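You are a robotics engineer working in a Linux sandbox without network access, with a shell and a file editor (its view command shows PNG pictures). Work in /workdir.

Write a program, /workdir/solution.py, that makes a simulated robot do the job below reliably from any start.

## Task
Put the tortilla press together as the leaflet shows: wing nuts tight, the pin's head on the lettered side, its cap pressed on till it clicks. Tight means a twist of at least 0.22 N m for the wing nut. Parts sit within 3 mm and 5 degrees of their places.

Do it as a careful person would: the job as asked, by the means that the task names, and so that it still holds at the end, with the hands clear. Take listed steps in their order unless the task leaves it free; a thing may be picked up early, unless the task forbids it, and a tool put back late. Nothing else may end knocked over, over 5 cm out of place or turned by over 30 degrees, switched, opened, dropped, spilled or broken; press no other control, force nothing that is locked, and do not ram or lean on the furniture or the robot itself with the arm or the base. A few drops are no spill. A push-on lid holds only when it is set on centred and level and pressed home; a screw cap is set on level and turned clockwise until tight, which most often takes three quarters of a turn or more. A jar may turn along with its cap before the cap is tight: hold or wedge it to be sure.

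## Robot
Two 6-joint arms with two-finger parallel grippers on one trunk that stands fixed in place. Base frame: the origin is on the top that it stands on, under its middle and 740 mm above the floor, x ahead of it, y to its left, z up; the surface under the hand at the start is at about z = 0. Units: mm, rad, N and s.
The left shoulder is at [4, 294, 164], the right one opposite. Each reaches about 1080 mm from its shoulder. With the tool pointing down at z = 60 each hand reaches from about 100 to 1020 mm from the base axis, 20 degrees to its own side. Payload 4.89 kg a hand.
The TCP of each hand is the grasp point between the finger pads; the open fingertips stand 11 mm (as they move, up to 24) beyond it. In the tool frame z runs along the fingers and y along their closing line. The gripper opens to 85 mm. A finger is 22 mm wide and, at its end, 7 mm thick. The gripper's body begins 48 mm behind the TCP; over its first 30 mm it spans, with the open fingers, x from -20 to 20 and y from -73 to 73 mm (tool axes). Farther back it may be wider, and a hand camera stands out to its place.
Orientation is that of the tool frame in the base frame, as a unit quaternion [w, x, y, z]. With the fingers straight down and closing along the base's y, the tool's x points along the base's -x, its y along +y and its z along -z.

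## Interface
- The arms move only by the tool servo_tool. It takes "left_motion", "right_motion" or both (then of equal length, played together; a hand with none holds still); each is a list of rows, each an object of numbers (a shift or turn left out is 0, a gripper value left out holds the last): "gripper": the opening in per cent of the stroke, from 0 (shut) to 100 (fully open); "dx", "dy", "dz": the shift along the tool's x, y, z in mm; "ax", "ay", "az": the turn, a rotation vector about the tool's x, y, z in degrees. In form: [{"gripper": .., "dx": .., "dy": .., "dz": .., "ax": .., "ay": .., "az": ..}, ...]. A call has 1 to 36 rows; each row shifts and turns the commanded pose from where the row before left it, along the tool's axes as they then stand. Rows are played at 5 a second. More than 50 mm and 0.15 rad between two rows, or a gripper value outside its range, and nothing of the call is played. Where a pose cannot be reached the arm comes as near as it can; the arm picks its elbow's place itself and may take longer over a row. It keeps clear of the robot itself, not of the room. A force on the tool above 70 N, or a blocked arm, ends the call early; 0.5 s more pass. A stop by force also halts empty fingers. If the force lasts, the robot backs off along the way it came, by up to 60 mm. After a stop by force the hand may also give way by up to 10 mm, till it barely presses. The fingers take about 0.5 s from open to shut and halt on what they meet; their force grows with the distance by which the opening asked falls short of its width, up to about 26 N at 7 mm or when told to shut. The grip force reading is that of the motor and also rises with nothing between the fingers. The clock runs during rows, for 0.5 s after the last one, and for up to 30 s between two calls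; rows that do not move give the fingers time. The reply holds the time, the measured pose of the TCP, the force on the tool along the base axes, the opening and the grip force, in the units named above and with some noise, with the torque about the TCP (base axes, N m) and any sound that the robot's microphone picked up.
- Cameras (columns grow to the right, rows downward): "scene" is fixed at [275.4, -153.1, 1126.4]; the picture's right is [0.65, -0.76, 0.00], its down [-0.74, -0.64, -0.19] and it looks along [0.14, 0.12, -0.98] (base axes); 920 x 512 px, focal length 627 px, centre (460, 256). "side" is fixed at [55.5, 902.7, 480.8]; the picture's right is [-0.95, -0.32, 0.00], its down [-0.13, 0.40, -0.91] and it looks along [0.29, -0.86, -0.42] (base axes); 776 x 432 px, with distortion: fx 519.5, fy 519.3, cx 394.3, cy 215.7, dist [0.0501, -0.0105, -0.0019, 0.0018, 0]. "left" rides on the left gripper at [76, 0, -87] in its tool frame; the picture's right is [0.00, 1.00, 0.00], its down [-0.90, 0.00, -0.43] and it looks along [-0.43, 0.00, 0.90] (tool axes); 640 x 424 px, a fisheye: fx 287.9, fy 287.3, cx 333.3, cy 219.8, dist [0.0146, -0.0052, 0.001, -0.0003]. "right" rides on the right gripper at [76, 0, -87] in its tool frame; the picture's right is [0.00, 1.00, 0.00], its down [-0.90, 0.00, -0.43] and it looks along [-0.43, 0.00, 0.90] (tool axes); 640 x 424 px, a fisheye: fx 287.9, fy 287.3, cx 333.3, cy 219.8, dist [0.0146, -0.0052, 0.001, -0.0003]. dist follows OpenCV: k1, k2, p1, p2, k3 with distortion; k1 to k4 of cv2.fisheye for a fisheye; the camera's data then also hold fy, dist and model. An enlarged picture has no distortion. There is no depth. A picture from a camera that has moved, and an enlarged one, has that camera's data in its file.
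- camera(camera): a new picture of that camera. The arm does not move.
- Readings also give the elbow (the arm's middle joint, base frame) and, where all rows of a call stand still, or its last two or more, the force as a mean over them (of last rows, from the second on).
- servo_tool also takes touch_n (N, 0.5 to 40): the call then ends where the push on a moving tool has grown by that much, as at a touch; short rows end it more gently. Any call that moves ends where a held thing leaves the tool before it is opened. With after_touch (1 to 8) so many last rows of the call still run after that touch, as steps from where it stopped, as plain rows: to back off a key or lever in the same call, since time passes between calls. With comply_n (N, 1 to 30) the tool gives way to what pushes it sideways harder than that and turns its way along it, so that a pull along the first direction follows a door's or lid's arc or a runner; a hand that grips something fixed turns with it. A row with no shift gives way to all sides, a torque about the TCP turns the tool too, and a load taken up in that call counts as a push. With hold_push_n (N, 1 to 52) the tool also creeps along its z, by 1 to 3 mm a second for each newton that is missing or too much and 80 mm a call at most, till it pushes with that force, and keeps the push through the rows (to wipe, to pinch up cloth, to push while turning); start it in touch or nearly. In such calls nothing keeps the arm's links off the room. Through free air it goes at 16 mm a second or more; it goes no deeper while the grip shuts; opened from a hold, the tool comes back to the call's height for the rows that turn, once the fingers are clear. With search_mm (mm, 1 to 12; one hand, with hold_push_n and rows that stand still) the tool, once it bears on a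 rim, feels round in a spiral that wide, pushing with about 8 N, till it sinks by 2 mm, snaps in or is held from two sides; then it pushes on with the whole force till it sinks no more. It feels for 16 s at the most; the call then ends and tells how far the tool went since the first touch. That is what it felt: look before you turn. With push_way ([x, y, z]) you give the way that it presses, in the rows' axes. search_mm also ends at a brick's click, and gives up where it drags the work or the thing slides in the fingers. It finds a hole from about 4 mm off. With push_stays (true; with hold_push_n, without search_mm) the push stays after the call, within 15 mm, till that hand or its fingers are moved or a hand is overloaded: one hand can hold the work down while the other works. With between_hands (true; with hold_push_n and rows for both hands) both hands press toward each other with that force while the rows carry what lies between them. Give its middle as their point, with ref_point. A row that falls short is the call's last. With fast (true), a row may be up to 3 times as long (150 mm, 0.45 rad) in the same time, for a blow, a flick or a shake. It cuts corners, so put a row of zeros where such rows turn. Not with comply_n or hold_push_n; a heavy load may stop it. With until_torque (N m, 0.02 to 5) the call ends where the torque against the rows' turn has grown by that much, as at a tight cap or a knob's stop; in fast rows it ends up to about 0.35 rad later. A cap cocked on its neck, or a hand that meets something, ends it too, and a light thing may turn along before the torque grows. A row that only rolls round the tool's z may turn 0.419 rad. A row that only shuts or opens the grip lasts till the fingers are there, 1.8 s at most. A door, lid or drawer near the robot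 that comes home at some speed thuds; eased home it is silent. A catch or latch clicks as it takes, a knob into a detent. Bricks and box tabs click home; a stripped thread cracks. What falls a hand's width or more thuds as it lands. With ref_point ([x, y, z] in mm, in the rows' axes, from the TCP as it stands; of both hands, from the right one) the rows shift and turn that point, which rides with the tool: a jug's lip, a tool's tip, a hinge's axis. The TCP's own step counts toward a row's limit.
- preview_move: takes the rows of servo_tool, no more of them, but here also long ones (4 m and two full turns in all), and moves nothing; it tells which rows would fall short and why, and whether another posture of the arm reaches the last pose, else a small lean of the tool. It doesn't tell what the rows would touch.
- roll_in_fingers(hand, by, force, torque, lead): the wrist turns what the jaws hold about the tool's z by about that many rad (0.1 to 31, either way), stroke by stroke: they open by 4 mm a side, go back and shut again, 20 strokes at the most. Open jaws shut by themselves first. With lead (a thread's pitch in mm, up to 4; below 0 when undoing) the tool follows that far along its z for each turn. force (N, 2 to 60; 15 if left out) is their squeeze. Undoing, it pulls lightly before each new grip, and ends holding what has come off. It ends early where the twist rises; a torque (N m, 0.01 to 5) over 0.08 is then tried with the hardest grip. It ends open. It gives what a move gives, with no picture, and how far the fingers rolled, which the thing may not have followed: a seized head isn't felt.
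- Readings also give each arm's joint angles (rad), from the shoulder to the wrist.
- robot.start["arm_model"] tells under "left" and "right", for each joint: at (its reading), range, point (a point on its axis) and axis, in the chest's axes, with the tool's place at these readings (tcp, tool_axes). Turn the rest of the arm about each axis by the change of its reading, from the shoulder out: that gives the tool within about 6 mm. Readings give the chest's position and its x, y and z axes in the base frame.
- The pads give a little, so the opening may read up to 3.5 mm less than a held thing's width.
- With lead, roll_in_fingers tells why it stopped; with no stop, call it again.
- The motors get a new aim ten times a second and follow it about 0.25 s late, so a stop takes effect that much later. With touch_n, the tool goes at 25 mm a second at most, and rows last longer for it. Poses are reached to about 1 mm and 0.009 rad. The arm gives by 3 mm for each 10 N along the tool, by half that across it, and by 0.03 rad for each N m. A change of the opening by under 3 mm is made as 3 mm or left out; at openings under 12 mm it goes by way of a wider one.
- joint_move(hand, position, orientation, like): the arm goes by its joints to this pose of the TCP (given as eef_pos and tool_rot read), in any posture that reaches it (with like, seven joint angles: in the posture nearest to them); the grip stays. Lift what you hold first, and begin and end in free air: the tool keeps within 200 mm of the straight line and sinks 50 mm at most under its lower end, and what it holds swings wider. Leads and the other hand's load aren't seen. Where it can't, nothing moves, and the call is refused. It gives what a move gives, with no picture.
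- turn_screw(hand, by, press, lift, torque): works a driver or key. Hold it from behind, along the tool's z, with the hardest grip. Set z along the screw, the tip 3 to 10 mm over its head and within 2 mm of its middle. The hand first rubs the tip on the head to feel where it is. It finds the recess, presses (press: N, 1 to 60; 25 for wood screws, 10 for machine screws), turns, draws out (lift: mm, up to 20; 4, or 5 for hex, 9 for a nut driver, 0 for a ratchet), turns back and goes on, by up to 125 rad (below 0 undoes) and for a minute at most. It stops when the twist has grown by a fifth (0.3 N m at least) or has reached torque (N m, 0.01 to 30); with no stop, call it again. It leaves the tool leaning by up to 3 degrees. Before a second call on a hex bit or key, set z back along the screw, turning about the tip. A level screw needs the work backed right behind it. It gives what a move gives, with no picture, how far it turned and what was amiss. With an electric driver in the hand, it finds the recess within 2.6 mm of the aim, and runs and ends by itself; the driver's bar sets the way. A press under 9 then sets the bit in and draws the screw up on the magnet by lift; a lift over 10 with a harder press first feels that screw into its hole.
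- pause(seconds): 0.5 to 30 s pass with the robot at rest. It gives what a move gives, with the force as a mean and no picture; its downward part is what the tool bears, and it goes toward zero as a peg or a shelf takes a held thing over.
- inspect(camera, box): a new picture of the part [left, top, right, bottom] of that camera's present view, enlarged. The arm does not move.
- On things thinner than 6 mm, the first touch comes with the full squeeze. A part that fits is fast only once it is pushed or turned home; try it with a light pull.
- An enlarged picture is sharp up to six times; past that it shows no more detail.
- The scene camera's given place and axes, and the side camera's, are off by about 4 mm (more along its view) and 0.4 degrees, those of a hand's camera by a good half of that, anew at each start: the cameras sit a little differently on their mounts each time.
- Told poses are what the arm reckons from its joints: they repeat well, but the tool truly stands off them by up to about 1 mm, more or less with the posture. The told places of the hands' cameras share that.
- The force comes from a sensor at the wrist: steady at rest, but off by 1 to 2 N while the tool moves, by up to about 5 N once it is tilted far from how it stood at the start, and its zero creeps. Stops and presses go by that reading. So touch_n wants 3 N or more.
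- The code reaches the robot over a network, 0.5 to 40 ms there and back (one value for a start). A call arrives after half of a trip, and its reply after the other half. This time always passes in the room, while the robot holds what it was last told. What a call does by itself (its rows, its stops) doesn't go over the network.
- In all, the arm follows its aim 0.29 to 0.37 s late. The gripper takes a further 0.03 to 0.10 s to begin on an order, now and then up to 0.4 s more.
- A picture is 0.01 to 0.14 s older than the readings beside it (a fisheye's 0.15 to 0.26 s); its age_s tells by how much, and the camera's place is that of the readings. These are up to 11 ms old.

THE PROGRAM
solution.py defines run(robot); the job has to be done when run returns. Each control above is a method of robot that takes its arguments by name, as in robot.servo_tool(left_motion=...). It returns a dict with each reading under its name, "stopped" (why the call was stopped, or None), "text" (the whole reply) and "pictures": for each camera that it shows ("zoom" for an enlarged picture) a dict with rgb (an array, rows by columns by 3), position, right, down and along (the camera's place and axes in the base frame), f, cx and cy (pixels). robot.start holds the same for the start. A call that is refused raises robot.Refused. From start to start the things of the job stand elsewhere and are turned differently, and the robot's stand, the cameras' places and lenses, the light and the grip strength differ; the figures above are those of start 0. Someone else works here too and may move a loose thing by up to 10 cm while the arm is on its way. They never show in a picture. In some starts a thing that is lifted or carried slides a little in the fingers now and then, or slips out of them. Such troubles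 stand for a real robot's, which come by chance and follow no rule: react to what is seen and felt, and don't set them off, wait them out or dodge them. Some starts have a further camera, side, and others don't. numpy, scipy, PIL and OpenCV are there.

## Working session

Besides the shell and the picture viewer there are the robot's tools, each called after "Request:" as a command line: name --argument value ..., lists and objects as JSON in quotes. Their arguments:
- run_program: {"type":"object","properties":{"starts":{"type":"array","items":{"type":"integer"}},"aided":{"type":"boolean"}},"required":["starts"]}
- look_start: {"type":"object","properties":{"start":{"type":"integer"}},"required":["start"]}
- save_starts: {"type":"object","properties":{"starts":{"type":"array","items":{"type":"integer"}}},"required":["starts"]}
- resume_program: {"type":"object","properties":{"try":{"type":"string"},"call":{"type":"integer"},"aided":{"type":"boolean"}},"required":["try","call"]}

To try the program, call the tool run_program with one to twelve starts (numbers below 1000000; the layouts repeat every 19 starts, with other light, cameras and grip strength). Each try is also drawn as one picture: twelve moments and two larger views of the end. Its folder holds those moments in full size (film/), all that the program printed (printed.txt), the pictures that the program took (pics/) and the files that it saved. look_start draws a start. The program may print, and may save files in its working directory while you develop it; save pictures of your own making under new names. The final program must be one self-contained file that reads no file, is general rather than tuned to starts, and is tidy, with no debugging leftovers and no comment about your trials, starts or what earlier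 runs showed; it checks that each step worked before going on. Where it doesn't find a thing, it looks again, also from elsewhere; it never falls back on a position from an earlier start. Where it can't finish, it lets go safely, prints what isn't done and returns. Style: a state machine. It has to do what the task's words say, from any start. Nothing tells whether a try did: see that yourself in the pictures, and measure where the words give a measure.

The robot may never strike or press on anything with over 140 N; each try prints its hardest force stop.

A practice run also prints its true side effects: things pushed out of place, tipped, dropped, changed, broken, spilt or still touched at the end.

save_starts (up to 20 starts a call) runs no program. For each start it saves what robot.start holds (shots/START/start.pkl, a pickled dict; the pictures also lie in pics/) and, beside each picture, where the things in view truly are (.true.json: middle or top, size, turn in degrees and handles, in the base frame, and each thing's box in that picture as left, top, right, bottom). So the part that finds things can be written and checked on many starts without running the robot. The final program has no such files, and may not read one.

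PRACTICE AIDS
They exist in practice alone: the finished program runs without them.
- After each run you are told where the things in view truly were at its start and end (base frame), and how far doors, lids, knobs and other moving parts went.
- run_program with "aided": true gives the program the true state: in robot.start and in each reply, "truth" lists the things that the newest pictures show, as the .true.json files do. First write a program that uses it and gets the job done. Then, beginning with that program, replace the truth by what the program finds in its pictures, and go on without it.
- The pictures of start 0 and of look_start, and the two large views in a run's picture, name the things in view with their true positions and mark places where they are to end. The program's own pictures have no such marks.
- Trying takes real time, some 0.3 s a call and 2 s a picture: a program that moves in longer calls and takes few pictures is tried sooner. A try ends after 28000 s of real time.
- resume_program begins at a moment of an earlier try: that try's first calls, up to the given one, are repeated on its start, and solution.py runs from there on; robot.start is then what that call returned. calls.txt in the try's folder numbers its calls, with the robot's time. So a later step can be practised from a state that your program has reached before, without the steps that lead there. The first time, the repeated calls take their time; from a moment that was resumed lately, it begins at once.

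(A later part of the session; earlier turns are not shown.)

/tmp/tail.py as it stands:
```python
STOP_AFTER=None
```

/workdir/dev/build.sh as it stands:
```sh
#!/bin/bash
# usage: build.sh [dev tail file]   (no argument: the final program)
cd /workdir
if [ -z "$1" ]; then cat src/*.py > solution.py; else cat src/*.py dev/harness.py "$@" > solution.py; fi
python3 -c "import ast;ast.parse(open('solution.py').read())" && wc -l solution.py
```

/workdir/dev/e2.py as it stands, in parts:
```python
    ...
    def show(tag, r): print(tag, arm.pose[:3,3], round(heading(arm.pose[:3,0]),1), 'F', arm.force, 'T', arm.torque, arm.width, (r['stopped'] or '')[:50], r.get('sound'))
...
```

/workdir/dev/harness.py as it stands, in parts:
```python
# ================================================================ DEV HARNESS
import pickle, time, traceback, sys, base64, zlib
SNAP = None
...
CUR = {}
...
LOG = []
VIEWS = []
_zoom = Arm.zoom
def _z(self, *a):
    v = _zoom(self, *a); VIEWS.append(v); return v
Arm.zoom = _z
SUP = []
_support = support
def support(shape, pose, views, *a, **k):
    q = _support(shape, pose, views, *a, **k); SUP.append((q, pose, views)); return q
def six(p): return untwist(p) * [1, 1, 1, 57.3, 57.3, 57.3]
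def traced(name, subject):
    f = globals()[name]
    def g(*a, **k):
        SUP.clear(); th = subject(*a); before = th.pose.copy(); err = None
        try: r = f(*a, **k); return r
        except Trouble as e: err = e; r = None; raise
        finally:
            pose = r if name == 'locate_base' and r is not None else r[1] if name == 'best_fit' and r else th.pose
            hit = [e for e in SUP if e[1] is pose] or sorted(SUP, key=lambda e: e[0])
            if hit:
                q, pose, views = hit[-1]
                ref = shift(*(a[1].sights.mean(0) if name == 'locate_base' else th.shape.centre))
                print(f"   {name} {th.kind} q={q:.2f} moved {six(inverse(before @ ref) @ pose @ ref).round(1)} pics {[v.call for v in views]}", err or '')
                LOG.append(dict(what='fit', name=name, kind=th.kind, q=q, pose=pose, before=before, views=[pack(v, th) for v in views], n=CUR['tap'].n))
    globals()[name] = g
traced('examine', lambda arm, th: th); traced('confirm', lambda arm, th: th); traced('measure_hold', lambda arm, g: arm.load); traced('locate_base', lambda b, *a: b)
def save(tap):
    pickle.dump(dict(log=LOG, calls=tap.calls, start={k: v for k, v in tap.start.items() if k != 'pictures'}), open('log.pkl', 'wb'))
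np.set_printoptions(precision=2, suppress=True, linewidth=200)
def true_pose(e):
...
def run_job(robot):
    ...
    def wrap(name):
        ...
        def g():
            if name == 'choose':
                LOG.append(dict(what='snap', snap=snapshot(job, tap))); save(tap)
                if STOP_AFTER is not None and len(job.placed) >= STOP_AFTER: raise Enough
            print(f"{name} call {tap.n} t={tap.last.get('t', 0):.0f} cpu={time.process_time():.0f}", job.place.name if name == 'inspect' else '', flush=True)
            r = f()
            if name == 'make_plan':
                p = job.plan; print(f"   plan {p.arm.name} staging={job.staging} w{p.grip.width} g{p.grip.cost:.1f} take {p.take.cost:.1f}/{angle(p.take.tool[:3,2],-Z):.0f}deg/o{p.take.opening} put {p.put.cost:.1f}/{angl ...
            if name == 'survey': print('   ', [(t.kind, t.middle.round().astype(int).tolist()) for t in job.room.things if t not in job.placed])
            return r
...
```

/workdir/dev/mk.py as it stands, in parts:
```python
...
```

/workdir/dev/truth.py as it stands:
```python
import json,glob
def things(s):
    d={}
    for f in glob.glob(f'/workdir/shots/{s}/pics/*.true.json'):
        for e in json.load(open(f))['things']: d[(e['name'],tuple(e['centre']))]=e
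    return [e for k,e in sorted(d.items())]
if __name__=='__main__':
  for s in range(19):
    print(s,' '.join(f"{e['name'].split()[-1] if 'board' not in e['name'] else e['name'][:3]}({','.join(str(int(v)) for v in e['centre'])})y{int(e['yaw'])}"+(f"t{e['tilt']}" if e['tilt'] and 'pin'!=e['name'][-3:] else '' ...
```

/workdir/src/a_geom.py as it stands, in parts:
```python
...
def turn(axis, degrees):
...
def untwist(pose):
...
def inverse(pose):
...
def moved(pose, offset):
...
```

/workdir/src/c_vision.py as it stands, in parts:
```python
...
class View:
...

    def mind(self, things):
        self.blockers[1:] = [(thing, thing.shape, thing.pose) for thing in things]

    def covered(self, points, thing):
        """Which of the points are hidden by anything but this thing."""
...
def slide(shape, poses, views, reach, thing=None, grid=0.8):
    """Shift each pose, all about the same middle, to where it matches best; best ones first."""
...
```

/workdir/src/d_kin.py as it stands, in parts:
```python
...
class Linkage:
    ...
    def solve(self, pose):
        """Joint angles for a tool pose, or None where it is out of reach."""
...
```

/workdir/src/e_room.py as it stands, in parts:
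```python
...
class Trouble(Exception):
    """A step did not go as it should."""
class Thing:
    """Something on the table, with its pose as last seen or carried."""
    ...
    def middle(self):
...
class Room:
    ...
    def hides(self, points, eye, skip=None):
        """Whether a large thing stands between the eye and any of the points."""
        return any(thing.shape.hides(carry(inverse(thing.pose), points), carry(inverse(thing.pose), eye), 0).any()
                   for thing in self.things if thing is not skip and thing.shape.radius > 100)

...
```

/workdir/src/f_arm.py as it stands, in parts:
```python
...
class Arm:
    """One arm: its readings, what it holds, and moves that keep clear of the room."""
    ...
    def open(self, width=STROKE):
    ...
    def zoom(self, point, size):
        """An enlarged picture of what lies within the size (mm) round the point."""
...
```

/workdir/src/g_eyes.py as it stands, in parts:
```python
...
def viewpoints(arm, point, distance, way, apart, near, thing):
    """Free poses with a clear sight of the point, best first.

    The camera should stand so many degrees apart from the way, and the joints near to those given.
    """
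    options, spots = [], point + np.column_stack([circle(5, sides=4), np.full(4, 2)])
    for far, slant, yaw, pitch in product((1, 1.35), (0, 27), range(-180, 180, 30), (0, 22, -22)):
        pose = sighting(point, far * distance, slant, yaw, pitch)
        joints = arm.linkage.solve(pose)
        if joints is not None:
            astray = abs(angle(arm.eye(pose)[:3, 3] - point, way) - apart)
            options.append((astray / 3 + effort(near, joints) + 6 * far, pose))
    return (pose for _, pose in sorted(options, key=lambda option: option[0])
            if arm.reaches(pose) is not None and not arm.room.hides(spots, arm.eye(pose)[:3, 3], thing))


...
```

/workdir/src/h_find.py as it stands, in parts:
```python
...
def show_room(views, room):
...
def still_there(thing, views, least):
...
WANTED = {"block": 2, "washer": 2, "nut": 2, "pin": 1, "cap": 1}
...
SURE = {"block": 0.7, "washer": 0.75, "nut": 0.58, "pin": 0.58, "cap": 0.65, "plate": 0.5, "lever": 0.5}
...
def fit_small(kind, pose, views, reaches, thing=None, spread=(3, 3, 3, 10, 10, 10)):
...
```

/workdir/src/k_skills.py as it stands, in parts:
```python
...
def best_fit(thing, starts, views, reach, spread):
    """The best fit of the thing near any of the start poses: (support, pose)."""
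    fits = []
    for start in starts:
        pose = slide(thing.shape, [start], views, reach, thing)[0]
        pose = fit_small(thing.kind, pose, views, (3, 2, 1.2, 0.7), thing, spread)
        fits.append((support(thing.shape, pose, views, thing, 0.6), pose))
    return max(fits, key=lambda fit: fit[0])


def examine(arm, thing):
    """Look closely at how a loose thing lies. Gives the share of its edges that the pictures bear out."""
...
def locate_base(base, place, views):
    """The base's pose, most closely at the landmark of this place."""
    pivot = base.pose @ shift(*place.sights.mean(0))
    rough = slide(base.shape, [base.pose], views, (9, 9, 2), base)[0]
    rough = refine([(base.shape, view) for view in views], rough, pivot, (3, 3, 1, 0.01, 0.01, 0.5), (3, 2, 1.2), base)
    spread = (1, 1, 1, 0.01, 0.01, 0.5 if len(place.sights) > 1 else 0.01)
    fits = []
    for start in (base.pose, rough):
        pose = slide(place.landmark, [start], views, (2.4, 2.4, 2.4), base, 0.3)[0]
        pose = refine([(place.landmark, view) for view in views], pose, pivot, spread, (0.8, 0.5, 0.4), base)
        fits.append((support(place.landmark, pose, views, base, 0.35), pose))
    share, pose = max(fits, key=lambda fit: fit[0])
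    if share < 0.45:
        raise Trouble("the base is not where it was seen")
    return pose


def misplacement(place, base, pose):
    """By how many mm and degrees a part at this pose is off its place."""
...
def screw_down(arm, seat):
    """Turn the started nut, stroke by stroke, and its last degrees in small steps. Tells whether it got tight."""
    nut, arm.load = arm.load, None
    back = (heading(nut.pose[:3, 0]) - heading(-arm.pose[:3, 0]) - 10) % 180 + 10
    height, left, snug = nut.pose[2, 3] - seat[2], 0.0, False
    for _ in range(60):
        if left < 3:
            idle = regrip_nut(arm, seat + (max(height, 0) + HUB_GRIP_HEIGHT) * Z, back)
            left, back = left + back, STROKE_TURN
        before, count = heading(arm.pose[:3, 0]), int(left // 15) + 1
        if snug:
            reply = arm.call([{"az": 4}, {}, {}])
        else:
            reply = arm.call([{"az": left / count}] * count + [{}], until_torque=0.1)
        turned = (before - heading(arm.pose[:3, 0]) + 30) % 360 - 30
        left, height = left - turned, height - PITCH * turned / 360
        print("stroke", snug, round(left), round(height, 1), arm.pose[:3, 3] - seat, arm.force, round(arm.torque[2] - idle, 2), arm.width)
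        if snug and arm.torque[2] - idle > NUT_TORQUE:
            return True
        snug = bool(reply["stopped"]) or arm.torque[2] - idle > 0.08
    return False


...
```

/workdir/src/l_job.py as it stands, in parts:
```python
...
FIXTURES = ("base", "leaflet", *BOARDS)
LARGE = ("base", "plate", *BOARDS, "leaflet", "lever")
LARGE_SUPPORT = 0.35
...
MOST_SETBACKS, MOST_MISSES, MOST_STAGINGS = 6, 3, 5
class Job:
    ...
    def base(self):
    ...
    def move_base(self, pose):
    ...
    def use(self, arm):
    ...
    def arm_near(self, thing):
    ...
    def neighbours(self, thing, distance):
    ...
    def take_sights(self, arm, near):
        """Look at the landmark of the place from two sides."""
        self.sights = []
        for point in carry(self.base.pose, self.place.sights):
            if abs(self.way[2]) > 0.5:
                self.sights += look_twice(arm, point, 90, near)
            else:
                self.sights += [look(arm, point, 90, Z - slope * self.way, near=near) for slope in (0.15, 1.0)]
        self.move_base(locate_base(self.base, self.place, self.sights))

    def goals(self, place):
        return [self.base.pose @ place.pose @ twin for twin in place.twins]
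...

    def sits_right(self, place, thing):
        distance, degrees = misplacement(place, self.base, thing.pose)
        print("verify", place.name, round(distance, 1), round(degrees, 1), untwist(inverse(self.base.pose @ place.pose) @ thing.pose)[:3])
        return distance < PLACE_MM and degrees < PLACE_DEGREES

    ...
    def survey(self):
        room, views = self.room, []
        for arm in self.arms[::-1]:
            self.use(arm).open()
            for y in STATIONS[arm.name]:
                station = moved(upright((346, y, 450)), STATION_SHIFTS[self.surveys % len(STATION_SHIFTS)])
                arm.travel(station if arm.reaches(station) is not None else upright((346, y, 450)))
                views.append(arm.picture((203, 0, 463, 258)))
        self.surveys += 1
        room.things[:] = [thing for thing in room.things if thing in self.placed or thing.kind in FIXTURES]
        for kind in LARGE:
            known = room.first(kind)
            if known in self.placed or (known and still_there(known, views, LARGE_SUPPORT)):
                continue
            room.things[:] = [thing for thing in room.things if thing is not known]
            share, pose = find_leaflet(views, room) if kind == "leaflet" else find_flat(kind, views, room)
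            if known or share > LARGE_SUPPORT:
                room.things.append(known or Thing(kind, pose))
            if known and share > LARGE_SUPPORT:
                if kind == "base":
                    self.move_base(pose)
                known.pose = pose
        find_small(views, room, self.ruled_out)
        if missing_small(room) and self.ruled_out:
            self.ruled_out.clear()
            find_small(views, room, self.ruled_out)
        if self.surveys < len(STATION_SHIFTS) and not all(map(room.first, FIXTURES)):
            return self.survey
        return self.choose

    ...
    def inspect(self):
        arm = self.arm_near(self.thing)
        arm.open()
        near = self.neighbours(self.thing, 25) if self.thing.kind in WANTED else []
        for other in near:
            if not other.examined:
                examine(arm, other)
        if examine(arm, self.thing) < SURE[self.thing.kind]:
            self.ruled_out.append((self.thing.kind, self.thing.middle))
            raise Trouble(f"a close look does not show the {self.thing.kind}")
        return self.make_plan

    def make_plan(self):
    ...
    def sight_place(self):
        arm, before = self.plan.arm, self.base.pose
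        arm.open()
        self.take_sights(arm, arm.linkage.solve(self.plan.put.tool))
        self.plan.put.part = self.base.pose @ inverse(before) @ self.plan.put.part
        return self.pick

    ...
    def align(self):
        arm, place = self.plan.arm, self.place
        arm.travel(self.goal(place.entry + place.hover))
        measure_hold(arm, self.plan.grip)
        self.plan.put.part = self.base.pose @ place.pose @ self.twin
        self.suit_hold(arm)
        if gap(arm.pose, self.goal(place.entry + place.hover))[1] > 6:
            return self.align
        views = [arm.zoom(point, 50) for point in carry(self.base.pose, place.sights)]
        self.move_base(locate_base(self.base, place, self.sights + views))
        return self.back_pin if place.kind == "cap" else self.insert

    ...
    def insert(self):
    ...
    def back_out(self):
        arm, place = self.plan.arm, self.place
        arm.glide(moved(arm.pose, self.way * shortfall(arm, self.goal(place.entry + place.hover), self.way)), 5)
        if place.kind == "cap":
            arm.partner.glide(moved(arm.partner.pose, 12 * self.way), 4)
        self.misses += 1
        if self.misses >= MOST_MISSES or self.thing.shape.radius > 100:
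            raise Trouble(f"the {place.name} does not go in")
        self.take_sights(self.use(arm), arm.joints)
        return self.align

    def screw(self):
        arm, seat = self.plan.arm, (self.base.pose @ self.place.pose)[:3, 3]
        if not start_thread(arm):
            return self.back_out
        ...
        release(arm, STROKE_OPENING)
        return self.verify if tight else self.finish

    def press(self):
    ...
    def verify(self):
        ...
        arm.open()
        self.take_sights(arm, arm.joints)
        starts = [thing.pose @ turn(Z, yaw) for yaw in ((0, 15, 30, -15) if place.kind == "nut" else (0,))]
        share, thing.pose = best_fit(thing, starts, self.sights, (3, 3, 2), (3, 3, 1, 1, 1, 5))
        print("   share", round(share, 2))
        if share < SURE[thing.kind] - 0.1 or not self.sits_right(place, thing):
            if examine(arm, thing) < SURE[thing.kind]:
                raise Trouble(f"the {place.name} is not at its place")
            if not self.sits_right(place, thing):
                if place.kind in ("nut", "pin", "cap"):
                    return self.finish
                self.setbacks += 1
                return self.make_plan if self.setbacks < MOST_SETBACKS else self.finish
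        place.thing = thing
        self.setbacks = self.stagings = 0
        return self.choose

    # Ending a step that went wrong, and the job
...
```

```bash
cd /workdir && cat src/b_shapes.py | sed -n 1,151p; cat dev/lib.py; cat dev/fake.py | head -80
```

```text
# ---------------------------------------------------------------- the parts (mm)

SIDES = (1, -1)
BASE_TOP = 24.0
STUD_X, STUD_Y, STUD_TOP = 134.0, 56.0, 60.0
AXLE_X = 110.0
PIVOT_X, PIVOT_Z = -128.0, 92.0
POST_HALF = 31.0
BAR_X = -104.5
BLOCK_HOLE = 13.0
BLOCK_TOP = BASE_TOP + 24.0
PIN_HEAD, PIN_LENGTH = 16.0, 91.0
CAP_HEIGHT = 16.5
BOARD_TOP = 10.0


def span(side, near, far):
    return sorted((side * near, side * far))


def stud_solid(side):
    return lathe([(3, BASE_TOP), (3, STUD_TOP - 1.2), (2, STUD_TOP)], 2, (STUD_X, side * STUD_Y))


def base_shape(whole=True):
    """Origin under the middle, x toward the studs, the lettering on the -y side; or its forked post alone."""
    cheek = [(-148, BASE_TOP), (-110, BASE_TOP), (-110, 104), (-118, 112), (-140, 112), (-148, 104)]
    post = [box((-148, -110), (-13, 13), (BASE_TOP, 80)), box((-148, -140.5), (-13, 13), (80, 92))]
    post += [prism(cheek, 1, *span(side, 13, POST_HALF)) for side in SIDES]
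    holes = [rim(4.7, 1, side * level, side * facing, (PIVOT_X, PIVOT_Z))
             for side in SIDES for level, facing in ((POST_HALF, 1), (13, -1))]
    if not whole:
        return Shape(post, holes)
    return Shape([slab((-150, 150), (-95, 95), (0, BASE_TOP), 2.7), *post, *map(stud_solid, SIDES)], holes, 2.0)


def plate_shape():
    """Origin under the middle of the axle, x from the bar toward the axle."""
    return Shape([slab((-210, -25), (-90, 90), (0, 18), 2.0),
                  box((BAR_X - 12, BAR_X + 12), (-70, 70), (18, 56)),
                  prism([(-28, 0)] + arc((0, 9), 9, -90, 90, 11) + [(-28, 18)], 1, -40, 40),
                  lathe([(4, -66), (4, 66)], 1, (0, 9))], spacing=2.0)


def block_shape():
    """Origin in the middle, x toward the hole, the notch below."""
    return Shape([box((-26, 26), (-12, 12), (1.5, 11.8)), box((-26, -15.75), (-12, 12), (-11.8, 1.5)),
                  box((-6.25, 26), (-12, 12), (-11.8, 1.5))],
                 [rim(3.7, 2, side * 11.8, side, (BLOCK_HOLE, 0)) for side in SIDES])


def washer_shape():
    return Shape([lathe([(10, -1), (10, 1)])], [rim(3.5, 2, side, side) for side in SIDES], 0.7)


def nut_shape():
    """Origin under the hub, the wings along x."""
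    wing = np.array([(5.6, 1.2), (12, 3.1), (18, 11.3), (18, 17.3), (15.1, 20), (10.4, 19.3), (5.5, 8.8)])
    return Shape([lathe([(7, 0), (7, 8.4), (6.45, 9)])] + [prism(wing * (side, 1), 1, -1.8, 1.8) for side in SIDES],
                 [rim(3.8, 2, 9, 1), rim(3.8, 2, 0, -1)], 0.7)


def lever_shape():
    """Origin in the hole, x toward the handle."""
    return Shape([prism([(250, -12), (250, 12)] + arc((0, 0), 12, 90, 270, 13), 1, -11, 11)],
                 [rim(4.6, 1, side * 11, side) for side in SIDES], 1.5)


def pin_shape():
    """Origin on the head's outer face, z toward the tip."""
    return Shape([lathe([(8, 0), (11, 3), (11, PIN_HEAD - 2), (9.2, PIN_HEAD)]),
                  lathe([(4, PIN_HEAD), (4, PIN_LENGTH - 2.8), (2.2, PIN_LENGTH)])], spacing=0.8)


def cap_shape():
    """Origin in the mouth, z toward the closed end."""
    return Shape([lathe([(10, 0), (10, CAP_HEIGHT - 3), (7, CAP_HEIGHT)])], [rim(5.5, 2, 0, -1)], 0.7)


def fittings_board_shape():
    """The board with two ridges for the washers and two cradles for the pin."""
    solids = [slab((-110, 110), (-120, 120), (0, BOARD_TOP), 1.5)]
    solids += [box((x - 4, x + 4), (0, 40), (BOARD_TOP, 18)) for x in (-60, 0)]
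    for y in (-6, 29):
        solids += [box((50, 80), (y - 4, y + 4), (BOARD_TOP, 17))]
        solids += [box(np.add(65, span(side, 4.6, 9.8)), (y - 4, y + 4), (17, 22)) for side in SIDES]
    return Shape(solids, spacing=2.0)


SHAPES = {
    "base": base_shape(), "plate": plate_shape(), "block": block_shape(), "washer": washer_shape(),
    "nut": nut_shape(), "lever": lever_shape(), "pin": pin_shape(), "cap": cap_shape(),
    "fittings board": fittings_board_shape(),
    "plate board": Shape([slab((-145, 145), (-140, 140), (0, BOARD_TOP), 1.5)], spacing=3.0),
    "leaflet": Shape([prism([(0, 0), (193, 0), (193, 265)], 1, -210, 210)], spacing=4.0),
    "unseen": Shape([box((300, 900), (-800, 800), (0, 220))], spacing=50.0),
}
POST = base_shape(whole=False)
STUDS = {side: Shape([stud_solid(side)], spacing=0.5) for side in SIDES}
FLATS = {"base": BASE_TOP, "plate": 18.0, "fittings board": BOARD_TOP, "plate board": BOARD_TOP}


# ---------------------------------------------------------------- the gripper, in the tool frame

STROKE = 85.0
CAMERA_MOUNT = frame((76, 0, -87), np.array([[0, 1, 0], [-0.9025, 0, -0.4307], [-0.4307, 0, 0.9025]]).T)


def fingertip(width):
    """How far the fingertips stand beyond the TCP at this opening."""
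    return float(np.sqrt(57.15 ** 2 - (width / 2 - 5.6) ** 2)) - 32.7


def finger_pads(width):
    half, tip = width / 2, fingertip(width)
    pad = [(-11, tip - 37.4), (11, tip - 37.4)] + arc((6, tip - 5), 5, 0, 90, 5) + arc((-6, tip - 5), 5, 90, 180, 5)
    return [prism(pad, 1, *span(side, half + 0.15, half + 6.8)) for side in SIDES]


def finger_links(width):
    half, tip = width / 2, fingertip(width)
    wide = 65 + 0.2 * half
    link = np.array([(half, tip - 38), (half + 26, tip - 40), (half + 33, tip - 46), (wide, -60 - 0.6 * half),
                     (wide, -75 - 0.5 * half), (38, -100), (0, -100), (0, -48)])
    return ([box((-7.5, 7.5), span(side, half + 6.8, half + 14), (tip - 40, tip - 6.5)) for side in SIDES]
            + [prism(link * (side, 1), 0, -18, 18) for side in SIDES])


HOUSING = Shape([lathe([(38, -142), (38, -100)]), box((36, 101), (-20, 20), (-120, -83)),
                 box((-56, -30), (-18, 18), (-122, -84))], spacing=3.0)


@lru_cache(maxsize=None)
def jaws(width):
    """The fingers at a whole number of mm, and points all over the hand."""
    fingers = Shape(finger_pads(width) + finger_links(width), spacing=3.0)
    tips = Shape(finger_pads(width), spacing=0.7).skin
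    return fingers, np.vstack([tips[tips[:, 2] > fingertip(width) - 16], fingers.points, HOUSING.skin])


@lru_cache(maxsize=None)
def hand_balls(width):
    """Balls that cover the hand: rows of a middle and a radius."""
    half, tip = width / 2, fingertip(width)
    balls = [(0, 0, -121, 44), (0, 0, -72, 30), (54, 0, -101, 31), (84, 0, -101, 32), (-43, 0, -103, 29)]
    for side in SIDES:
        balls += [(0, side * (half + 5), tip - 8, 13.5), (0, side * (half + 6), tip - 27, 16),
                  (0, side * (half + 17), tip - 52, 26), (0, side * (40 + 0.3 * half), -66 - 0.55 * half, 32)]
    return np.array(balls, float)
import glob,pickle,json,sys,os,time
sys.path.insert(0,'/workdir/dev')
exec(compile(''.join(open(f).read() for f in sorted(glob.glob('/workdir/src/*.py'))),'all','exec'))
from mont import mont
def start(s): return pickle.load(open(f'/workdir/shots/{s}/start.pkl','rb'))
def campose(p):
    R=np.column_stack([p['right'],p['down'],p['along']]); u,_,v=np.linalg.svd(R); return frame(p['position'],u@v)
def draw(view,items,g=.7):
    im=np.ascontiguousarray((255*(view.rgb[:,:,::-1]/255.)**g).astype(np.uint8))
    for it in items:
        shape,pose=it[:2]; thing=it[2] if len(it)>2 else None
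        for u in view.outline(shape,pose,thing)[1]: cv2.circle(im,tuple(int(v) for v in u*16),14,(0,255,0),-1,cv2.LINE_AA,4)
    return im
from truth import things
def ortho_p(p,x0=-200,x1=850,y0=-850,y1=750,res=3,z=0):
    xs=np.arange(x1,x0,-res);ys=np.arange(y1,y0,-res)
    P=np.stack(np.broadcast_arrays(xs[:,None],ys[None,:],z),-1).astype(float)
    c=carry(inverse(campose(p)),P.reshape(-1,3))
    if p.get('model','')=='fisheye' or (p.get('dist') is not None and len(p['dist'])==4):
        r=np.hypot(c[:,0],c[:,1]);th=np.arctan2(r,c[:,2]);k=p['dist']
        td=th*(1+k[0]*th**2+k[1]*th**4+k[2]*th**6+k[3]*th**8)
        u=c[:,:2]*(td/np.maximum(r,1e-9))[:,None]*(p['f'],p['fy'])+(p['cx'],p['cy'])
    else: u=c[:,:2]/np.maximum(c[:,2:],1)*p['f']+(p['cx'],p['cy'])
    u=(u-.5).reshape(len(xs),len(ys),2).astype(np.float32)
    return cv2.remap(np.ascontiguousarray(p['rgb'][:,:,::-1]),u[...,0],u[...,1],cv2.INTER_LINEAR)
def runlog(d):
    D=pickle.load(open(f'/workdir/runs/{d}/log.pkl','rb')); D['dir']=d; return D
def png(d,call):
    return np.ascontiguousarray(cv2.imread(pngs(d)[call])[:,:,::-1])
@lru_cache(None)
def pngs(d):
    fs=sorted((f for f in glob.glob(f'/workdir/runs/{d}/pics/*.png') if not os.path.basename(f).startswith('000')),key=lambda f:int(os.path.basename(f).split('_')[0]))
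    cs=[c[0] for c in runlog(d)['calls'] if c[1] in('inspect','camera')]
    return dict(zip(cs[::-1],fs[::-1]))
def unpack(d,v,width=85):
    if 'in_hand' in v: return View(dict(rgb=png(d,v['call']),f=v['f'],cx=v['c'][0],cy=v['c'][1]),v['pose'],[(None,jaws(v['width'])[0],v['tool'])]+[(None,SHAPES[k],p) for k,p in v['in_hand']],v['capsules'])
    return View(dict(rgb=png(d,v['call']),f=v['f'],cx=v['c'][0],cy=v['c'][1]),v['pose'],[(None,jaws(width)[0],v['tool'])],[])
def gam(rgb,g=.7): return np.ascontiguousarray((255*(rgb[:,:,::-1]/255.)**g).astype(np.uint8))
DATA={int(d.split('start')[1]):os.path.basename(d) for d in glob.glob('/workdir/runs/00[79]_start*')}
def surveys(d):
    D=runlog(d); out=[]; st=D['start']; Ls={h:Linkage(st['arm_model'][h],np.array(st['chest position'])) for h in('left','right')}
    for e in D['log']:
        if e['what']=='survey':
            v=unpack(d,e['view'])
            r=[c[3] for c in D['calls'] if c[0]<e['view']['call'] and c[1]=='servo_tool'][-1]
            v.capsules=np.vstack([MAST]+[Ls[h].capsules(np.delete(r[h+'_joint angles'],2))[0][:4] for h in Ls]); out.append(v)
    return out
KIND={'press base':'base','top plate':'plate','press lever':'lever','lever pin':'pin','bearing block':'block','pin cap':'cap','wing nut':'nut','press leaflet':'leaflet'}
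def truths(d,kind):
    return [e for l in runlog(d)['log'] if l['what']=='truth' for e in l['things'] if KIND.get(e['name'],e['name'])==kind]
def wides(d):
    return [(dict(e['pic'],rgb=png(d,e['pic']['call'])),e['pose']) for e in runlog(d)['log'] if e['what']=='wide']

def camera_pose(picture):
    axes = np.column_stack([picture["right"], picture["down"], picture["along"]])
    return frame(picture["position"], Rotation.from_matrix(axes).as_matrix())


# kinematic stand-in for the robot: perfect motion, blank pictures
from lib import *
import lib
class Fake:
    class Refused(Exception): pass
    def __init__(s,n):
        s.start=start(n); s.start['truth']=things(n); s.st={k:v for k,v in s.start.items() if k!='pictures'}; s.t=0; s.L={}; s.P={}; s.trace=[]
        for h in('left','right'):
            s.L[h]=Linkage(s.start['arm_model'][h],np.array(s.start['chest position']))
            w,x,y,z=s.start[h+'_tool_rot']; s.P[h]=frame(s.start[h+'_eef_pos'],Rotation.from_quat([x,y,z,w]).as_matrix())
    def servo_tool(s,left_motion=None,right_motion=None,**kw):
        for h,rows in(('left',left_motion),('right',right_motion)):
            if not rows: continue
            assert len(rows)<=36
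            for r in rows:
                v=np.array([r.get(k,0) for k in('dx','dy','dz','ax','ay','az')],float); v[3:]=np.radians(v[3:])
                assert np.linalg.norm(v[:3])<=50 and (np.linalg.norm(v[3:])<=.15 or (not v[:5].any() and abs(v[5])<=.419)) or abs(v[5])<=.419 and not v[3:5].any(),v
                s.P[h]=s.P[h]@twist(v)
                if 'gripper' in r: s.st[h+'_width']=r['gripper']*.85
            s.t+=.2*len(rows)+.5
            q=s.L[h].solve(s.P[h]); assert q is not None,(h,s.P[h])
            x,y,z,w=Rotation.from_matrix(s.P[h][:3,:3]).as_quat()
            s.st.update({h+'_eef_pos':s.P[h][:3,3].tolist(),h+'_tool_rot':[w,x,y,z],h+'_joint angles':np.insert(q,2,0).tolist()})
        return dict(s.st,t=s.t,stopped=None,text='')
    def preview_move(s,**kw): return dict(text='')
    def inspect(s,camera,box):
        c=s.P[camera]@CAMERA_MOUNT
        return dict(pictures={'zoom':dict(rgb=np.zeros((64,64,3),np.uint8),position=c[:3,3],right=c[:3,0],down=c[:3,1],along=c[:3,2],f=100,cx=32,cy=32)})
    def camera(s,camera):
        p=s.inspect(camera,None)['pictures']['zoom']; return dict(pictures={camera:dict(s.start['pictures'][camera],**{k:p[k] for k in('position','right','down','along')})})
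def load(*tails):
    g={}
    exec(compile(''.join(open(f).read() for f in sorted(glob.glob('/workdir/src/*.py'))+['/workdir/dev/harness.py']+list(tails)),'sol','exec'),g)
    return g
if __name__=='__main__':
    os.chdir('/tmp'); g=load('/workdir/dev/'+sys.argv[1])
    for n in sys.argv[2].split(','):
        t=time.time(); f=Fake(int(n)); g['run'](f); print('start',n,'sim',round(f.t),'cpu',round(time.time()-t,1))
```

```bash
cd /workdir && python3 - <<'E'
def sub(p,*pairs):
    s=open(p).read()
    for a,b in pairs:
        assert s.count(a)==1,(p,a,s.count(a))
        s=s.replace(a,b)
    open(p,'w').write(s)
open('dev/sub.py','w').write('''def sub(p,*pairs):
    p='/workdir/'+p; s=open(p).read()
    for a,b in pairs:
        assert s.count(a)==1,(p,a,s.count(a))
        s=s.replace(a,b)
    open(p,'w').write(s)
''')
sub('src/c_vision.py',('''    def mind(self, things):
        self.blockers[1:] = [(thing, thing.shape, thing.pose) for thing in things]
''','''    def mind(self, things):
        """Take the things as blockers, a little low so that none hides what lies on it."""
        self.blockers[1:] = [(thing, thing.shape, moved(thing.pose, -2 * Z)) for thing in things]
'''))
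sub('src/e_room.py',('''                   for thing in self.things if thing is not skip and thing.shape.radius > 100)''',
'''                   for thing in self.things if thing is not skip and thing.kind in ("base", "plate", "lever", "leaflet"))'''),
('"""Whether a large thing stands','"""Whether a tall thing stands'))
sub('src/g_eyes.py',('np.full(4, 2)','np.full(4, 4)'))
sub('src/k_skills.py',('''        pose = slide(thing.shape, [start], views, reach, thing)[0]
        pose = fit_small(thing.kind, pose, views, (3, 2, 1.2, 0.7), thing, spread)
        fits.append((support(thing.shape, pose, views, thing, 0.6), pose))
''','''        for pose in (start, slide(thing.shape, [start], views, reach, thing)[0]):
            pose = fit_small(thing.kind, pose, views, (3, 2, 1.2, 0.7), thing, spread)
            fits.append((support(thing.shape, pose, views, thing, 0.6), pose))
'''),
('''    """The base's pose, most closely at the landmark of this place."""''','''    """The base's pose, most closely at the landmark of this place; None where that does not show."""'''),
('''    if share < 0.45:
        raise Trouble("the base is not where it was seen")
    return pose
''','''    return pose if share > 0.45 else None
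'''),
('''            return True
        snug''','''            return abs(height) < 2.5
        snug'''),
('Tells whether it got tight.','Tells whether it got tight\n    on its seat.\n    '))
sub('src/l_job.py',
('''        self.move_base(locate_base(self.base, self.place, self.sights))

''','''
    def relocate_base(self, views):
        pose = locate_base(self.base, self.place, views)
        if pose is None:
            raise Trouble("the base is not where it was seen")
        self.move_base(pose)

'''),
('''        self.take_sights(arm, arm.linkage.solve(self.plan.put.tool))
''','''        self.take_sights(arm, arm.linkage.solve(self.plan.put.tool))
        self.relocate_base(self.sights)
'''),
('self.move_base(locate_base(self.base, place, self.sights + views))','self.relocate_base(self.sights + views)'),
('''        self.take_sights(self.use(arm), arm.joints)
''','''        self.take_sights(self.use(arm), arm.joints)
        self.relocate_base(self.sights)
'''),
('''        room.things[:] = [thing for thing in room.things if thing in self.placed or thing.kind in FIXTURES]
''','''        room.things[:] = [thing for thing in room.things if thing in self.placed or thing.kind in LARGE]
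'''),
('''            if known or share > LARGE_SUPPORT:
                room.things.append(known or Thing(kind, pose))
            if known and share > LARGE_SUPPORT:
                if kind == "base":
                    self.move_base(pose)
                known.pose = pose
        find_small''','''            if known and kind in FIXTURES:
                room.things.append(known)
                if share > LARGE_SUPPORT and kind == "base":
                    self.move_base(pose)
                elif share > LARGE_SUPPORT:
                    known.pose = pose
            elif share > LARGE_SUPPORT:
                room.things.append(Thing(kind, pose))
        show_room(views, room)
        room.things += [thing for thing in small if still_there(thing, views, 0.75 * SURE[thing.kind])]
        find_small'''),
('''        self.surveys += 1
''','''        self.surveys += 1
        small = [thing for thing in room.things if thing.kind in WANTED and thing not in self.placed + [self.thing]]
'''),
('''        arm = self.arm_near(self.thing)
        arm.open()
        near = self.neighbours(self.thing, 25) if self.thing.kind in WANTED else []
        for other in near:
            if not other.examined:
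                examine(arm, other)
        if examine(arm, self.thing) < SURE[self.thing.kind]:
            self.ruled_out.append((self.thing.kind, self.thing.middle))
            raise Trouble(f"a close look does not show the {self.thing.kind}")
        return self.make_plan
''','''        thing = self.thing
        self.ruled_out.append((thing.kind, thing.middle))
        arm = self.arm_near(thing)
        arm.open()
        if examine(arm, thing) < SURE[thing.kind]:
            raise Trouble(f"a close look does not show the {thing.kind}")
        self.ruled_out.pop()
        for other in self.neighbours(thing, 25) if thing.kind in WANTED else []:
            if not other.examined:
                examine(arm, other)
        return self.make_plan
'''),
('''        return self.verify if tight else self.finish
''','''        return self.tick_off if tight else self.finish
'''),
('''        starts = [thing.pose @ turn(Z, yaw) for yaw in ((0, 15, 30, -15) if place.kind == "nut" else (0,))]
        share, thing.pose = best_fit(thing, starts, self.sights, (3, 3, 2), (3, 3, 1, 1, 1, 5))
        print("   share", round(share, 2))
        if share < SURE[thing.kind] - 0.1 or not self.sits_right(place, thing):
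            if examine(arm, thing) < SURE[thing.kind]:
                raise Trouble(f"the {place.name} is not at its place")
            if not self.sits_right(place, thing):
                if place.kind in ("nut", "pin", "cap"):
                    return self.finish
                self.setbacks += 1
                return self.make_plan if self.setbacks < MOST_SETBACKS else self.finish
        place.thing = thing
        self.setbacks = self.stagings = 0
        return self.choose
''','''        pose = locate_base(self.base, place, self.sights)
        if pose is not None:
            self.move_base(pose)
        thing.pose = self.base.pose @ place.pose @ self.twin
        share, pose = best_fit(thing, [thing.pose], self.sights, (3, 3, 0), (3, 3, 0.7, 1, 1, 5))
        print("   share", round(share, 2))
        if share > SURE[thing.kind] - 0.1 and self.sits_right(pose):
            thing.pose = pose
            return self.tick_off
        if examine(arm, thing) < SURE[thing.kind]:
            raise Trouble(f"the {place.name} is not at its place")
        if self.sits_right(thing.pose):
            return self.tick_off
        self.setbacks += 1
        return self.make_plan if self.setbacks < MOST_SETBACKS and place.kind not in ("pin", "cap") else self.finish

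    def tick_off(self):
        self.place.thing = self.thing
        self.setbacks = self.stagings = 0
        self.ruled_out.clear()
        return self.choose
'''),
('''    def sits_right(self, place, thing):
        distance, degrees = misplacement(place, self.base, thing.pose)
        print("verify", place.name, round(distance, 1), round(degrees, 1), untwist(inverse(self.base.pose @ place.pose) @ thing.pose)[:3])
''','''    def sits_right(self, pose):
        distance, degrees = misplacement(self.place, self.base, pose)
        print("verify", self.place.name, round(distance, 1), round(degrees, 1), untwist(inverse(self.base.pose @ self.place.pose) @ pose)[:3])
'''))
sub('dev/harness.py',('''VIEWS = []
_zoom = Arm.zoom
def _z(self, *a):
    v = _zoom(self, *a); VIEWS.append(v); return v
Arm.zoom = _z
''',''),
('''def support(shape, pose, views, *a, **k):
    q = _support(shape, pose, views, *a, **k); SUP.append((q, pose, views)); return q''','''def support(shape, pose, views, *a, **k):
    q = _support(shape, pose, views, *a, **k)
    if CUR.get('on'): SUP.append((q, pose, views))
    return q'''),
("SUP.clear(); th = subject(*a);","CUR['on'] = True; SUP.clear(); th = subject(*a);"),
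("    globals()[name] = g\n","            CUR['on'] = False; SUP.clear()\n    globals()[name] = g\n"),
("traced('locate_base', lambda b, *a: b)","traced('locate_base', lambda b, *a: b)\n_best_fit = best_fit\ntraced('best_fit', lambda th, *a: th); _traced_fit = best_fit\ndef best_fit(*a): return _best_fit(*a) if CUR.get('on') else _traced_fit(*a)"),
("cpu={time.process_time():.0f}\"","cpu={time.process_time():.0f} mem={resource.getrusage(0).ru_maxrss // 1024}\""),
("import pickle, time,","import resource, pickle, time,"),
("if name == 'survey': print('   ', [(t.kind, t.middle.round().astype(int).tolist()) for t in job.room.things if t not in job.placed])","if name == 'survey': print('   ', '; '.join(f'{t.kind} {t.middle.round().astype(int).tolist()}' for t in job.room.things if t not in job.placed))"))
E
sed -n '/def still_there/,/^$/p' src/h_find.py; python3 - <<'E'
import cv2,glob
for f in sorted(glob.glob('/workdir/runs/017_start0/pics/*zoom.png'))[:14]: print(f[-12:],cv2.imread(f).shape)
E
```

```text
def still_there(thing, views, least):
    pose = fit_large(thing.kind, thing.pose, views, thing=thing)
    return gap(pose, thing.pose)[0] < 8 and support(thing.shape, pose, views, thing, 1.5) > least

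006_zoom.png (640, 640, 3)
009_zoom.png (640, 640, 3)
010_zoom.png (640, 640, 3)
014_zoom.png (640, 640, 3)
017_zoom.png (640, 640, 3)
018_zoom.png (640, 640, 3)
022_zoom.png (640, 640, 3)
024_zoom.png (640, 640, 3)
027_zoom.png (640, 640, 3)
029_zoom.png (640, 640, 3)
031_zoom.png (640, 640, 3)
034_zoom.png (640, 640, 3)
036_zoom.png (640, 640, 3)
040_zoom.png (640, 640, 3)
```

```bash
cd /workdir && python3 - <<'E'
import sys; sys.path.insert(0,'dev')
from sub import sub
sub('src/l_job.py',('''        room.things += [thing for thing in small if still_there(thing, views, 0.75 * SURE[thing.kind])]
''','''        room.things += [Thing(thing.kind, thing.pose) for thing in small
                        if still_there(thing, views, 0.75 * SURE[thing.kind])]
'''))
E
python3 dev/mk.py; python3 -m pyflakes solution.py 2>/dev/null | head
```

```text
2370 solution.py
```

Request:
run_program --starts '[2,4,5,8,11,12]'

```text
start 2: the program ran to its end; ended at 924 s after 475 calls; force stops 0; side effects: press lever is still touched; picture: runs/018_start2/film.png
truly, at the start (base frame, mm): press base middle [371.0, 70.0, 56.0], turned -95.0 degrees; top plate middle [429.0, 396.0, 38.0], turned -89.0 degrees; press lever middle [215.0, 462.0, 19.0], turned -114.0 degrees; lever pin middle [383.0, -309.0, 21.0], turned -86.0 degrees; bearing block middle [431.0, -132.0, 22.0], turned 91.0 degrees; washer middle [382.0, -184.0, 19.0], turned 4.0 degrees; bearing block middle [541.0, -325.0, 12.0], turned -45.0 degrees; washer middle [387.0, -244.0, 19.0], turned 4.0 degrees; pin cap middle [531.0, -263.0, 9.0], turned 71.0 degrees; wing nut middle [236.0, -69.0, 10.0], turned 102.0 degrees; wing nut middle [240.0, -357.0, 11.0], turned 6.0 degrees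; press leaflet middle [631.0, 74.0, 133.0], turned -89.0 degrees; plate board middle [389.0, 395.0, 5.0], turned -89.0 degrees; fittings board middle [367.0, -245.0, 11.0], turned -86.0 degrees
truly, at the end (base frame, mm): press base middle [370.0, 69.0, 56.0], turned -95.0 degrees; top plate middle [369.0, 60.0, 52.0], turned -95.0 degrees; press lever middle [211.0, 463.0, 63.0], turned -115.0 degrees; lever pin middle [383.0, -309.0, 21.0], turned -86.0 degrees; bearing block middle [303.0, -46.0, 36.0], turned -96.0 degrees; washer middle [414.0, -69.0, 49.0], turned 107.0 degrees; bearing block middle [416.0, -56.0, 36.0], turned -96.0 degrees; washer middle [303.0, -59.0, 49.0], turned 107.0 degrees; pin cap middle [531.0, -263.0, 9.0], turned 71.0 degrees; wing nut middle [414.0, -69.0, 60.0], turned 81.0 degrees; wing nut middle [302.0, -59.0, 60.0], turned 98.0 degrees; plate board middle [389.0, 395.0, 5.0], turned -89.0 degrees; folded blue t-shirt middle [197.0, 741.0, 10.0], turned -91.0 degrees; folded blue t-shirt middle [193.0, 748.0, 31.0], turned -89.0 degrees; wooden tray middle [483.0, 750.0, 13.0], turned -90.0 degrees
setback: no free way for the left arm
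setback: no free way for the left arm
setback: no free way for the left arm
setback: no free way for the left arm
setback: no free way for the left arm
setback: no free way for the left arm
setback: no free way for the left arm
setback: no free way for the left arm
setback: no free way for the left arm
not done: the lever
not done: the lever pin
not done: the pin cap
end t 924.4 calls 475

start 4: the program ran to its end; ended at 1075 s after 529 calls; force stops 0; side effects: none; picture: runs/018_start4/film.png
truly, at the start (base frame, mm): press base middle [321.0, 64.0, 56.0], turned -90.0 degrees; top plate middle [384.0, 380.0, 38.0], turned -91.0 degrees; press lever middle [234.0, 383.0, 22.0], turned -91.0 degrees; lever pin middle [339.0, -305.0, 21.0], turned -90.0 degrees; bearing block middle [132.0, -70.0, 12.0], turned 168.0 degrees; washer middle [348.0, -180.0, 19.0], turned 0.0 degrees; bearing block middle [204.0, -387.0, 12.0], turned -14.0 degrees; washer middle [348.0, -240.0, 19.0], turned 0.0 degrees; pin cap middle [460.0, -325.0, 9.0], turned -140.0 degrees; wing nut middle [426.0, -168.0, 20.0], turned -3.0 degrees; wing nut middle [306.0, -373.0, 10.0], turned 12.0 degrees; press leaflet middle [572.0, 50.0, 133.0], turned -91.0 degrees; fittings board middle [328.0, -240.0, 11.0], turned -90.0 degrees
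truly, at the end (base frame, mm): press base middle [320.0, 63.0, 56.0], turned -90.0 degrees; top plate middle [321.0, 53.0, 52.0], turned -90.0 degrees; press lever middle [321.0, 72.0, 92.0], turned -91.0 degrees; lever pin middle [318.0, 191.0, 91.0], turned -91.0 degrees; bearing block middle [264.0, -57.0, 36.0], turned -90.0 degrees; washer middle [264.0, -71.0, 49.0], turned 53.0 degrees; bearing block middle [375.0, -58.0, 36.0], turned -90.0 degrees; washer middle [375.0, -72.0, 49.0], turned -23.0 degrees; pin cap middle [361.0, 190.0, 91.0], turned 89.0 degrees; wing nut middle [263.0, -71.0, 60.0], turned 4.0 degrees; wing nut middle [375.0, -72.0, 60.0], turned 10.0 degrees; plate board middle [343.0, 381.0, 5.0], turned -91.0 degrees
setback: a close look does not show the washer
end t 1075.3 calls 529

start 5: the program ran to its end; ended at 968 s after 492 calls; force stops 0; side effects: none; picture: runs/018_start5/film.png
truly, at the start (base frame, mm): press base middle [363.0, 63.0, 56.0], turned -90.0 degrees; top plate middle [427.0, 376.0, 38.0], turned -89.0 degrees; press lever middle [277.0, 374.0, 22.0], turned -89.0 degrees; lever pin middle [393.0, -314.0, 21.0], turned -86.0 degrees; bearing block middle [478.0, -368.0, 18.0], turned -45.0 degrees; washer middle [393.0, -189.0, 19.0], turned 4.0 degrees; bearing block middle [520.0, -246.0, 12.0], turned 72.0 degrees; washer middle [397.0, -249.0, 19.0], turned 4.0 degrees; pin cap middle [462.0, -169.0, 19.0], turned 106.0 degrees; wing nut middle [188.0, -71.0, 10.0], turned 106.0 degrees; wing nut middle [237.0, -166.0, 12.0], turned 16.0 degrees; press leaflet middle [626.0, 52.0, 133.0], turned -90.0 degrees; fittings board middle [377.0, -250.0, 11.0], turned -86.0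 degrees; plate board middle [387.0, 375.0, 5.0], turned -89.0 degrees
truly, at the end (base frame, mm): press base middle [362.0, 62.0, 56.0], turned -90.0 degrees; top plate middle [362.0, 53.0, 52.0], turned -89.0 degrees; press lever middle [362.0, 71.0, 92.0], turned -91.0 degrees; lever pin middle [358.0, 190.0, 91.0], turned -90.0 degrees; bearing block middle [419.0, -58.0, 36.0], turned -90.0 degrees; washer middle [419.0, -72.0, 49.0], turned 91.0 degrees; bearing block middle [307.0, -59.0, 36.0], turned -90.0 degrees; washer middle [307.0, -72.0, 49.0], turned 94.0 degrees; pin cap middle [401.0, 190.0, 91.0], turned -90.0 degrees; wing nut middle [419.0, -72.0, 60.0], turned 7.0 degrees; wing nut middle [307.0, -72.0, 60.0], turned 125.0 degrees; plate board middle [387.0, 375.0, 5.0], turned -89.0 degrees
end t 968.3 calls 492

start 8: the program ran to its end; ended at 496 s after 293 calls; force stops 0; side effects: none; picture: runs/018_start8/film.png
truly, at the start (base frame, mm): press base middle [346.0, -47.0, 56.0], turned -89.0 degrees; top plate middle [358.0, 309.0, 38.0], turned -95.0 degrees; press lever middle [201.0, 105.0, 20.0], turned -91.0 degrees; lever pin middle [340.0, -405.0, 21.0], turned -90.0 degrees; bearing block middle [391.0, -461.0, 19.0], turned 107.0 degrees; washer middle [348.0, -280.0, 19.0], turned 0.0 degrees; bearing block middle [445.0, -349.0, 22.0], turned -54.0 degrees; washer middle [348.0, -340.0, 19.0], turned 0.0 degrees; pin cap middle [169.0, -184.0, 9.0], turned -71.0 degrees; wing nut middle [145.0, -230.0, 10.0], turned 1.0 degrees; wing nut middle [237.0, -317.0, 20.0], turned -48.0 degrees; press leaflet middle [573.0, -50.0, 133.0], turned -90.0 degrees; fittings board middle [328.0,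 -340.0, 11.0], turned -90.0 degrees; plate board middle [338.0, 275.0, 5.0], turned -90.0 degrees
truly, at the end (base frame, mm): press base middle [345.0, -50.0, 56.0], turned -90.0 degrees; top plate middle [345.0, -59.0, 52.0], turned -90.0 degrees; press lever middle [201.0, 105.0, 20.0], turned -91.0 degrees; lever pin middle [340.0, -405.0, 21.0], turned -90.0 degrees; bearing block middle [289.0, -170.0, 36.0], turned -90.0 degrees; washer middle [395.0, -171.0, 57.0], turned -13.0 degrees; bearing block middle [401.0, -170.0, 36.0], turned -91.0 degrees; washer middle [401.0, -184.0, 49.0], turned 67.0 degrees; pin cap middle [169.0, -184.0, 9.0], turned -71.0 degrees; wing nut middle [145.0, -230.0, 10.0], turned 1.0 degrees; wing nut middle [237.0, -317.0, 20.0], turned -49.0 degrees; fittings board middle [328.0, -340.0, 11.0], turned -90.0 degrees
setback: the washer on the plain side is not at its place
setback: neither hand has a sight of the washer
setback: neither hand has a sight of the washer
setback: neither hand has a sight of the washer
setback: the washer was not found
setback: a close look does not show the washer
setback: neither hand has a sight of the washer
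not done: the washer on the lettered side
not done: the wing nut on the plain side
not done: the wing nut on the lettered side
not done: the lever
not done: the lever pin
not done: the pin cap
end t 496.4 calls 293

start 11: the program ran to its end; ended at 1019 s after 532 calls; force stops 0; side effects: none; picture: runs/018_start11/film.png
truly, at the start (base frame, mm): press base middle [378.0, 42.0, 56.0], turned -92.0 degrees; top plate middle [432.0, 379.0, 38.0], turned -90.0 degrees; press lever middle [283.0, 378.0, 22.0], turned -90.0 degrees; lever pin middle [390.0, -305.0, 21.0], turned -90.0 degrees; bearing block middle [468.0, -182.0, 22.0], turned -90.0 degrees; washer middle [398.0, -180.0, 19.0], turned 0.0 degrees; bearing block middle [424.0, -373.0, 18.0], turned 113.0 degrees; washer middle [398.0, -240.0, 19.0], turned 0.0 degrees; pin cap middle [283.0, -393.0, 9.0], turned 58.0 degrees; wing nut middle [264.0, -343.0, 20.0], turned 155.0 degrees; wing nut middle [190.0, -132.0, 10.0], turned 166.0 degrees; press leaflet middle [629.0, 54.0, 133.0], turned -90.0 degrees; fittings board middle [378.0, -240.0, 11.0], turned -90.0 degrees
truly, at the end (base frame, mm): press base middle [378.0, 41.0, 56.0], turned -92.0 degrees; top plate middle [378.0, 32.0, 52.0], turned -92.0 degrees; press lever middle [379.0, 50.0, 92.0], turned -93.0 degrees; lever pin middle [379.0, 169.0, 91.0], turned -92.0 degrees; bearing block middle [429.0, -81.0, 36.0], turned -92.0 degrees; washer middle [429.0, -94.0, 49.0], turned 111.0 degrees; bearing block middle [318.0, -77.0, 36.0], turned -92.0 degrees; washer middle [317.0, -90.0, 49.0], turned 41.0 degrees; pin cap middle [422.0, 168.0, 91.0], turned -92.0 degrees; wing nut middle [317.0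, -91.0, 60.0], turned 158.0 degrees; wing nut middle [429.0, -95.0, 60.0], turned 81.0 degrees; plate board middle [392.0, 379.0, 5.0], turned -90.0 degrees
end t 1018.8 calls 532

start 12: the program ran to its end; ended at 1050 s after 533 calls; force stops 0; side effects: none; picture: runs/018_start12/film.png
truly, at the start (base frame, mm): press base middle [313.0, 5.0, 56.0], turned -94.0 degrees; top plate middle [367.0, 340.0, 38.0], turned -89.0 degrees; press lever middle [221.0, 425.0, 22.0], turned -79.0 degrees; lever pin middle [340.0, -355.0, 21.0], turned -90.0 degrees; bearing block middle [500.0, -368.0, 12.0], turned -50.0 degrees; washer middle [348.0, -230.0, 19.0], turned 0.0 degrees; bearing block middle [437.0, -378.0, 22.0], turned -101.0 degrees; washer middle [348.0, -290.0, 19.0], turned 0.0 degrees; pin cap middle [422.0, -324.0, 19.0], turned 160.0 degrees; wing nut middle [218.0, -291.0, 20.0], turned -68.0 degrees; wing nut middle [377.0, -416.0, 10.0], turned -128.0 degrees; fittings board middle [328.0, -290.0, 11.0], turned -90.0 degrees; press leaflet middle [567.0, 17.0, 133.0], turned -89.0 degrees
truly, at the end (base frame, mm): press base middle [314.0, 4.0, 56.0], turned -95.0 degrees; top plate middle [314.0, -5.0, 52.0], turned -94.0 degrees; press lever middle [315.0, 13.0, 92.0], turned -96.0 degrees; lever pin middle [321.0, 132.0, 91.0], turned -95.0 degrees; bearing block middle [250.0, -113.0, 36.0], turned -95.0 degrees; washer middle [359.0, -134.0, 49.0], turned 109.0 degrees; bearing block middle [361.0, -121.0, 36.0], turned -95.0 degrees; washer middle [248.0, -126.0, 49.0], turned 107.0 degrees; pin cap middle [364.0, 128.0, 91.0], turned 85.0 degrees; wing nut middle [359.0, -134.0, 60.0], turned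 4.0 degrees; wing nut middle [248.0, -125.0, 60.0], turned -80.0 degrees
end t 1050.3 calls 533
```

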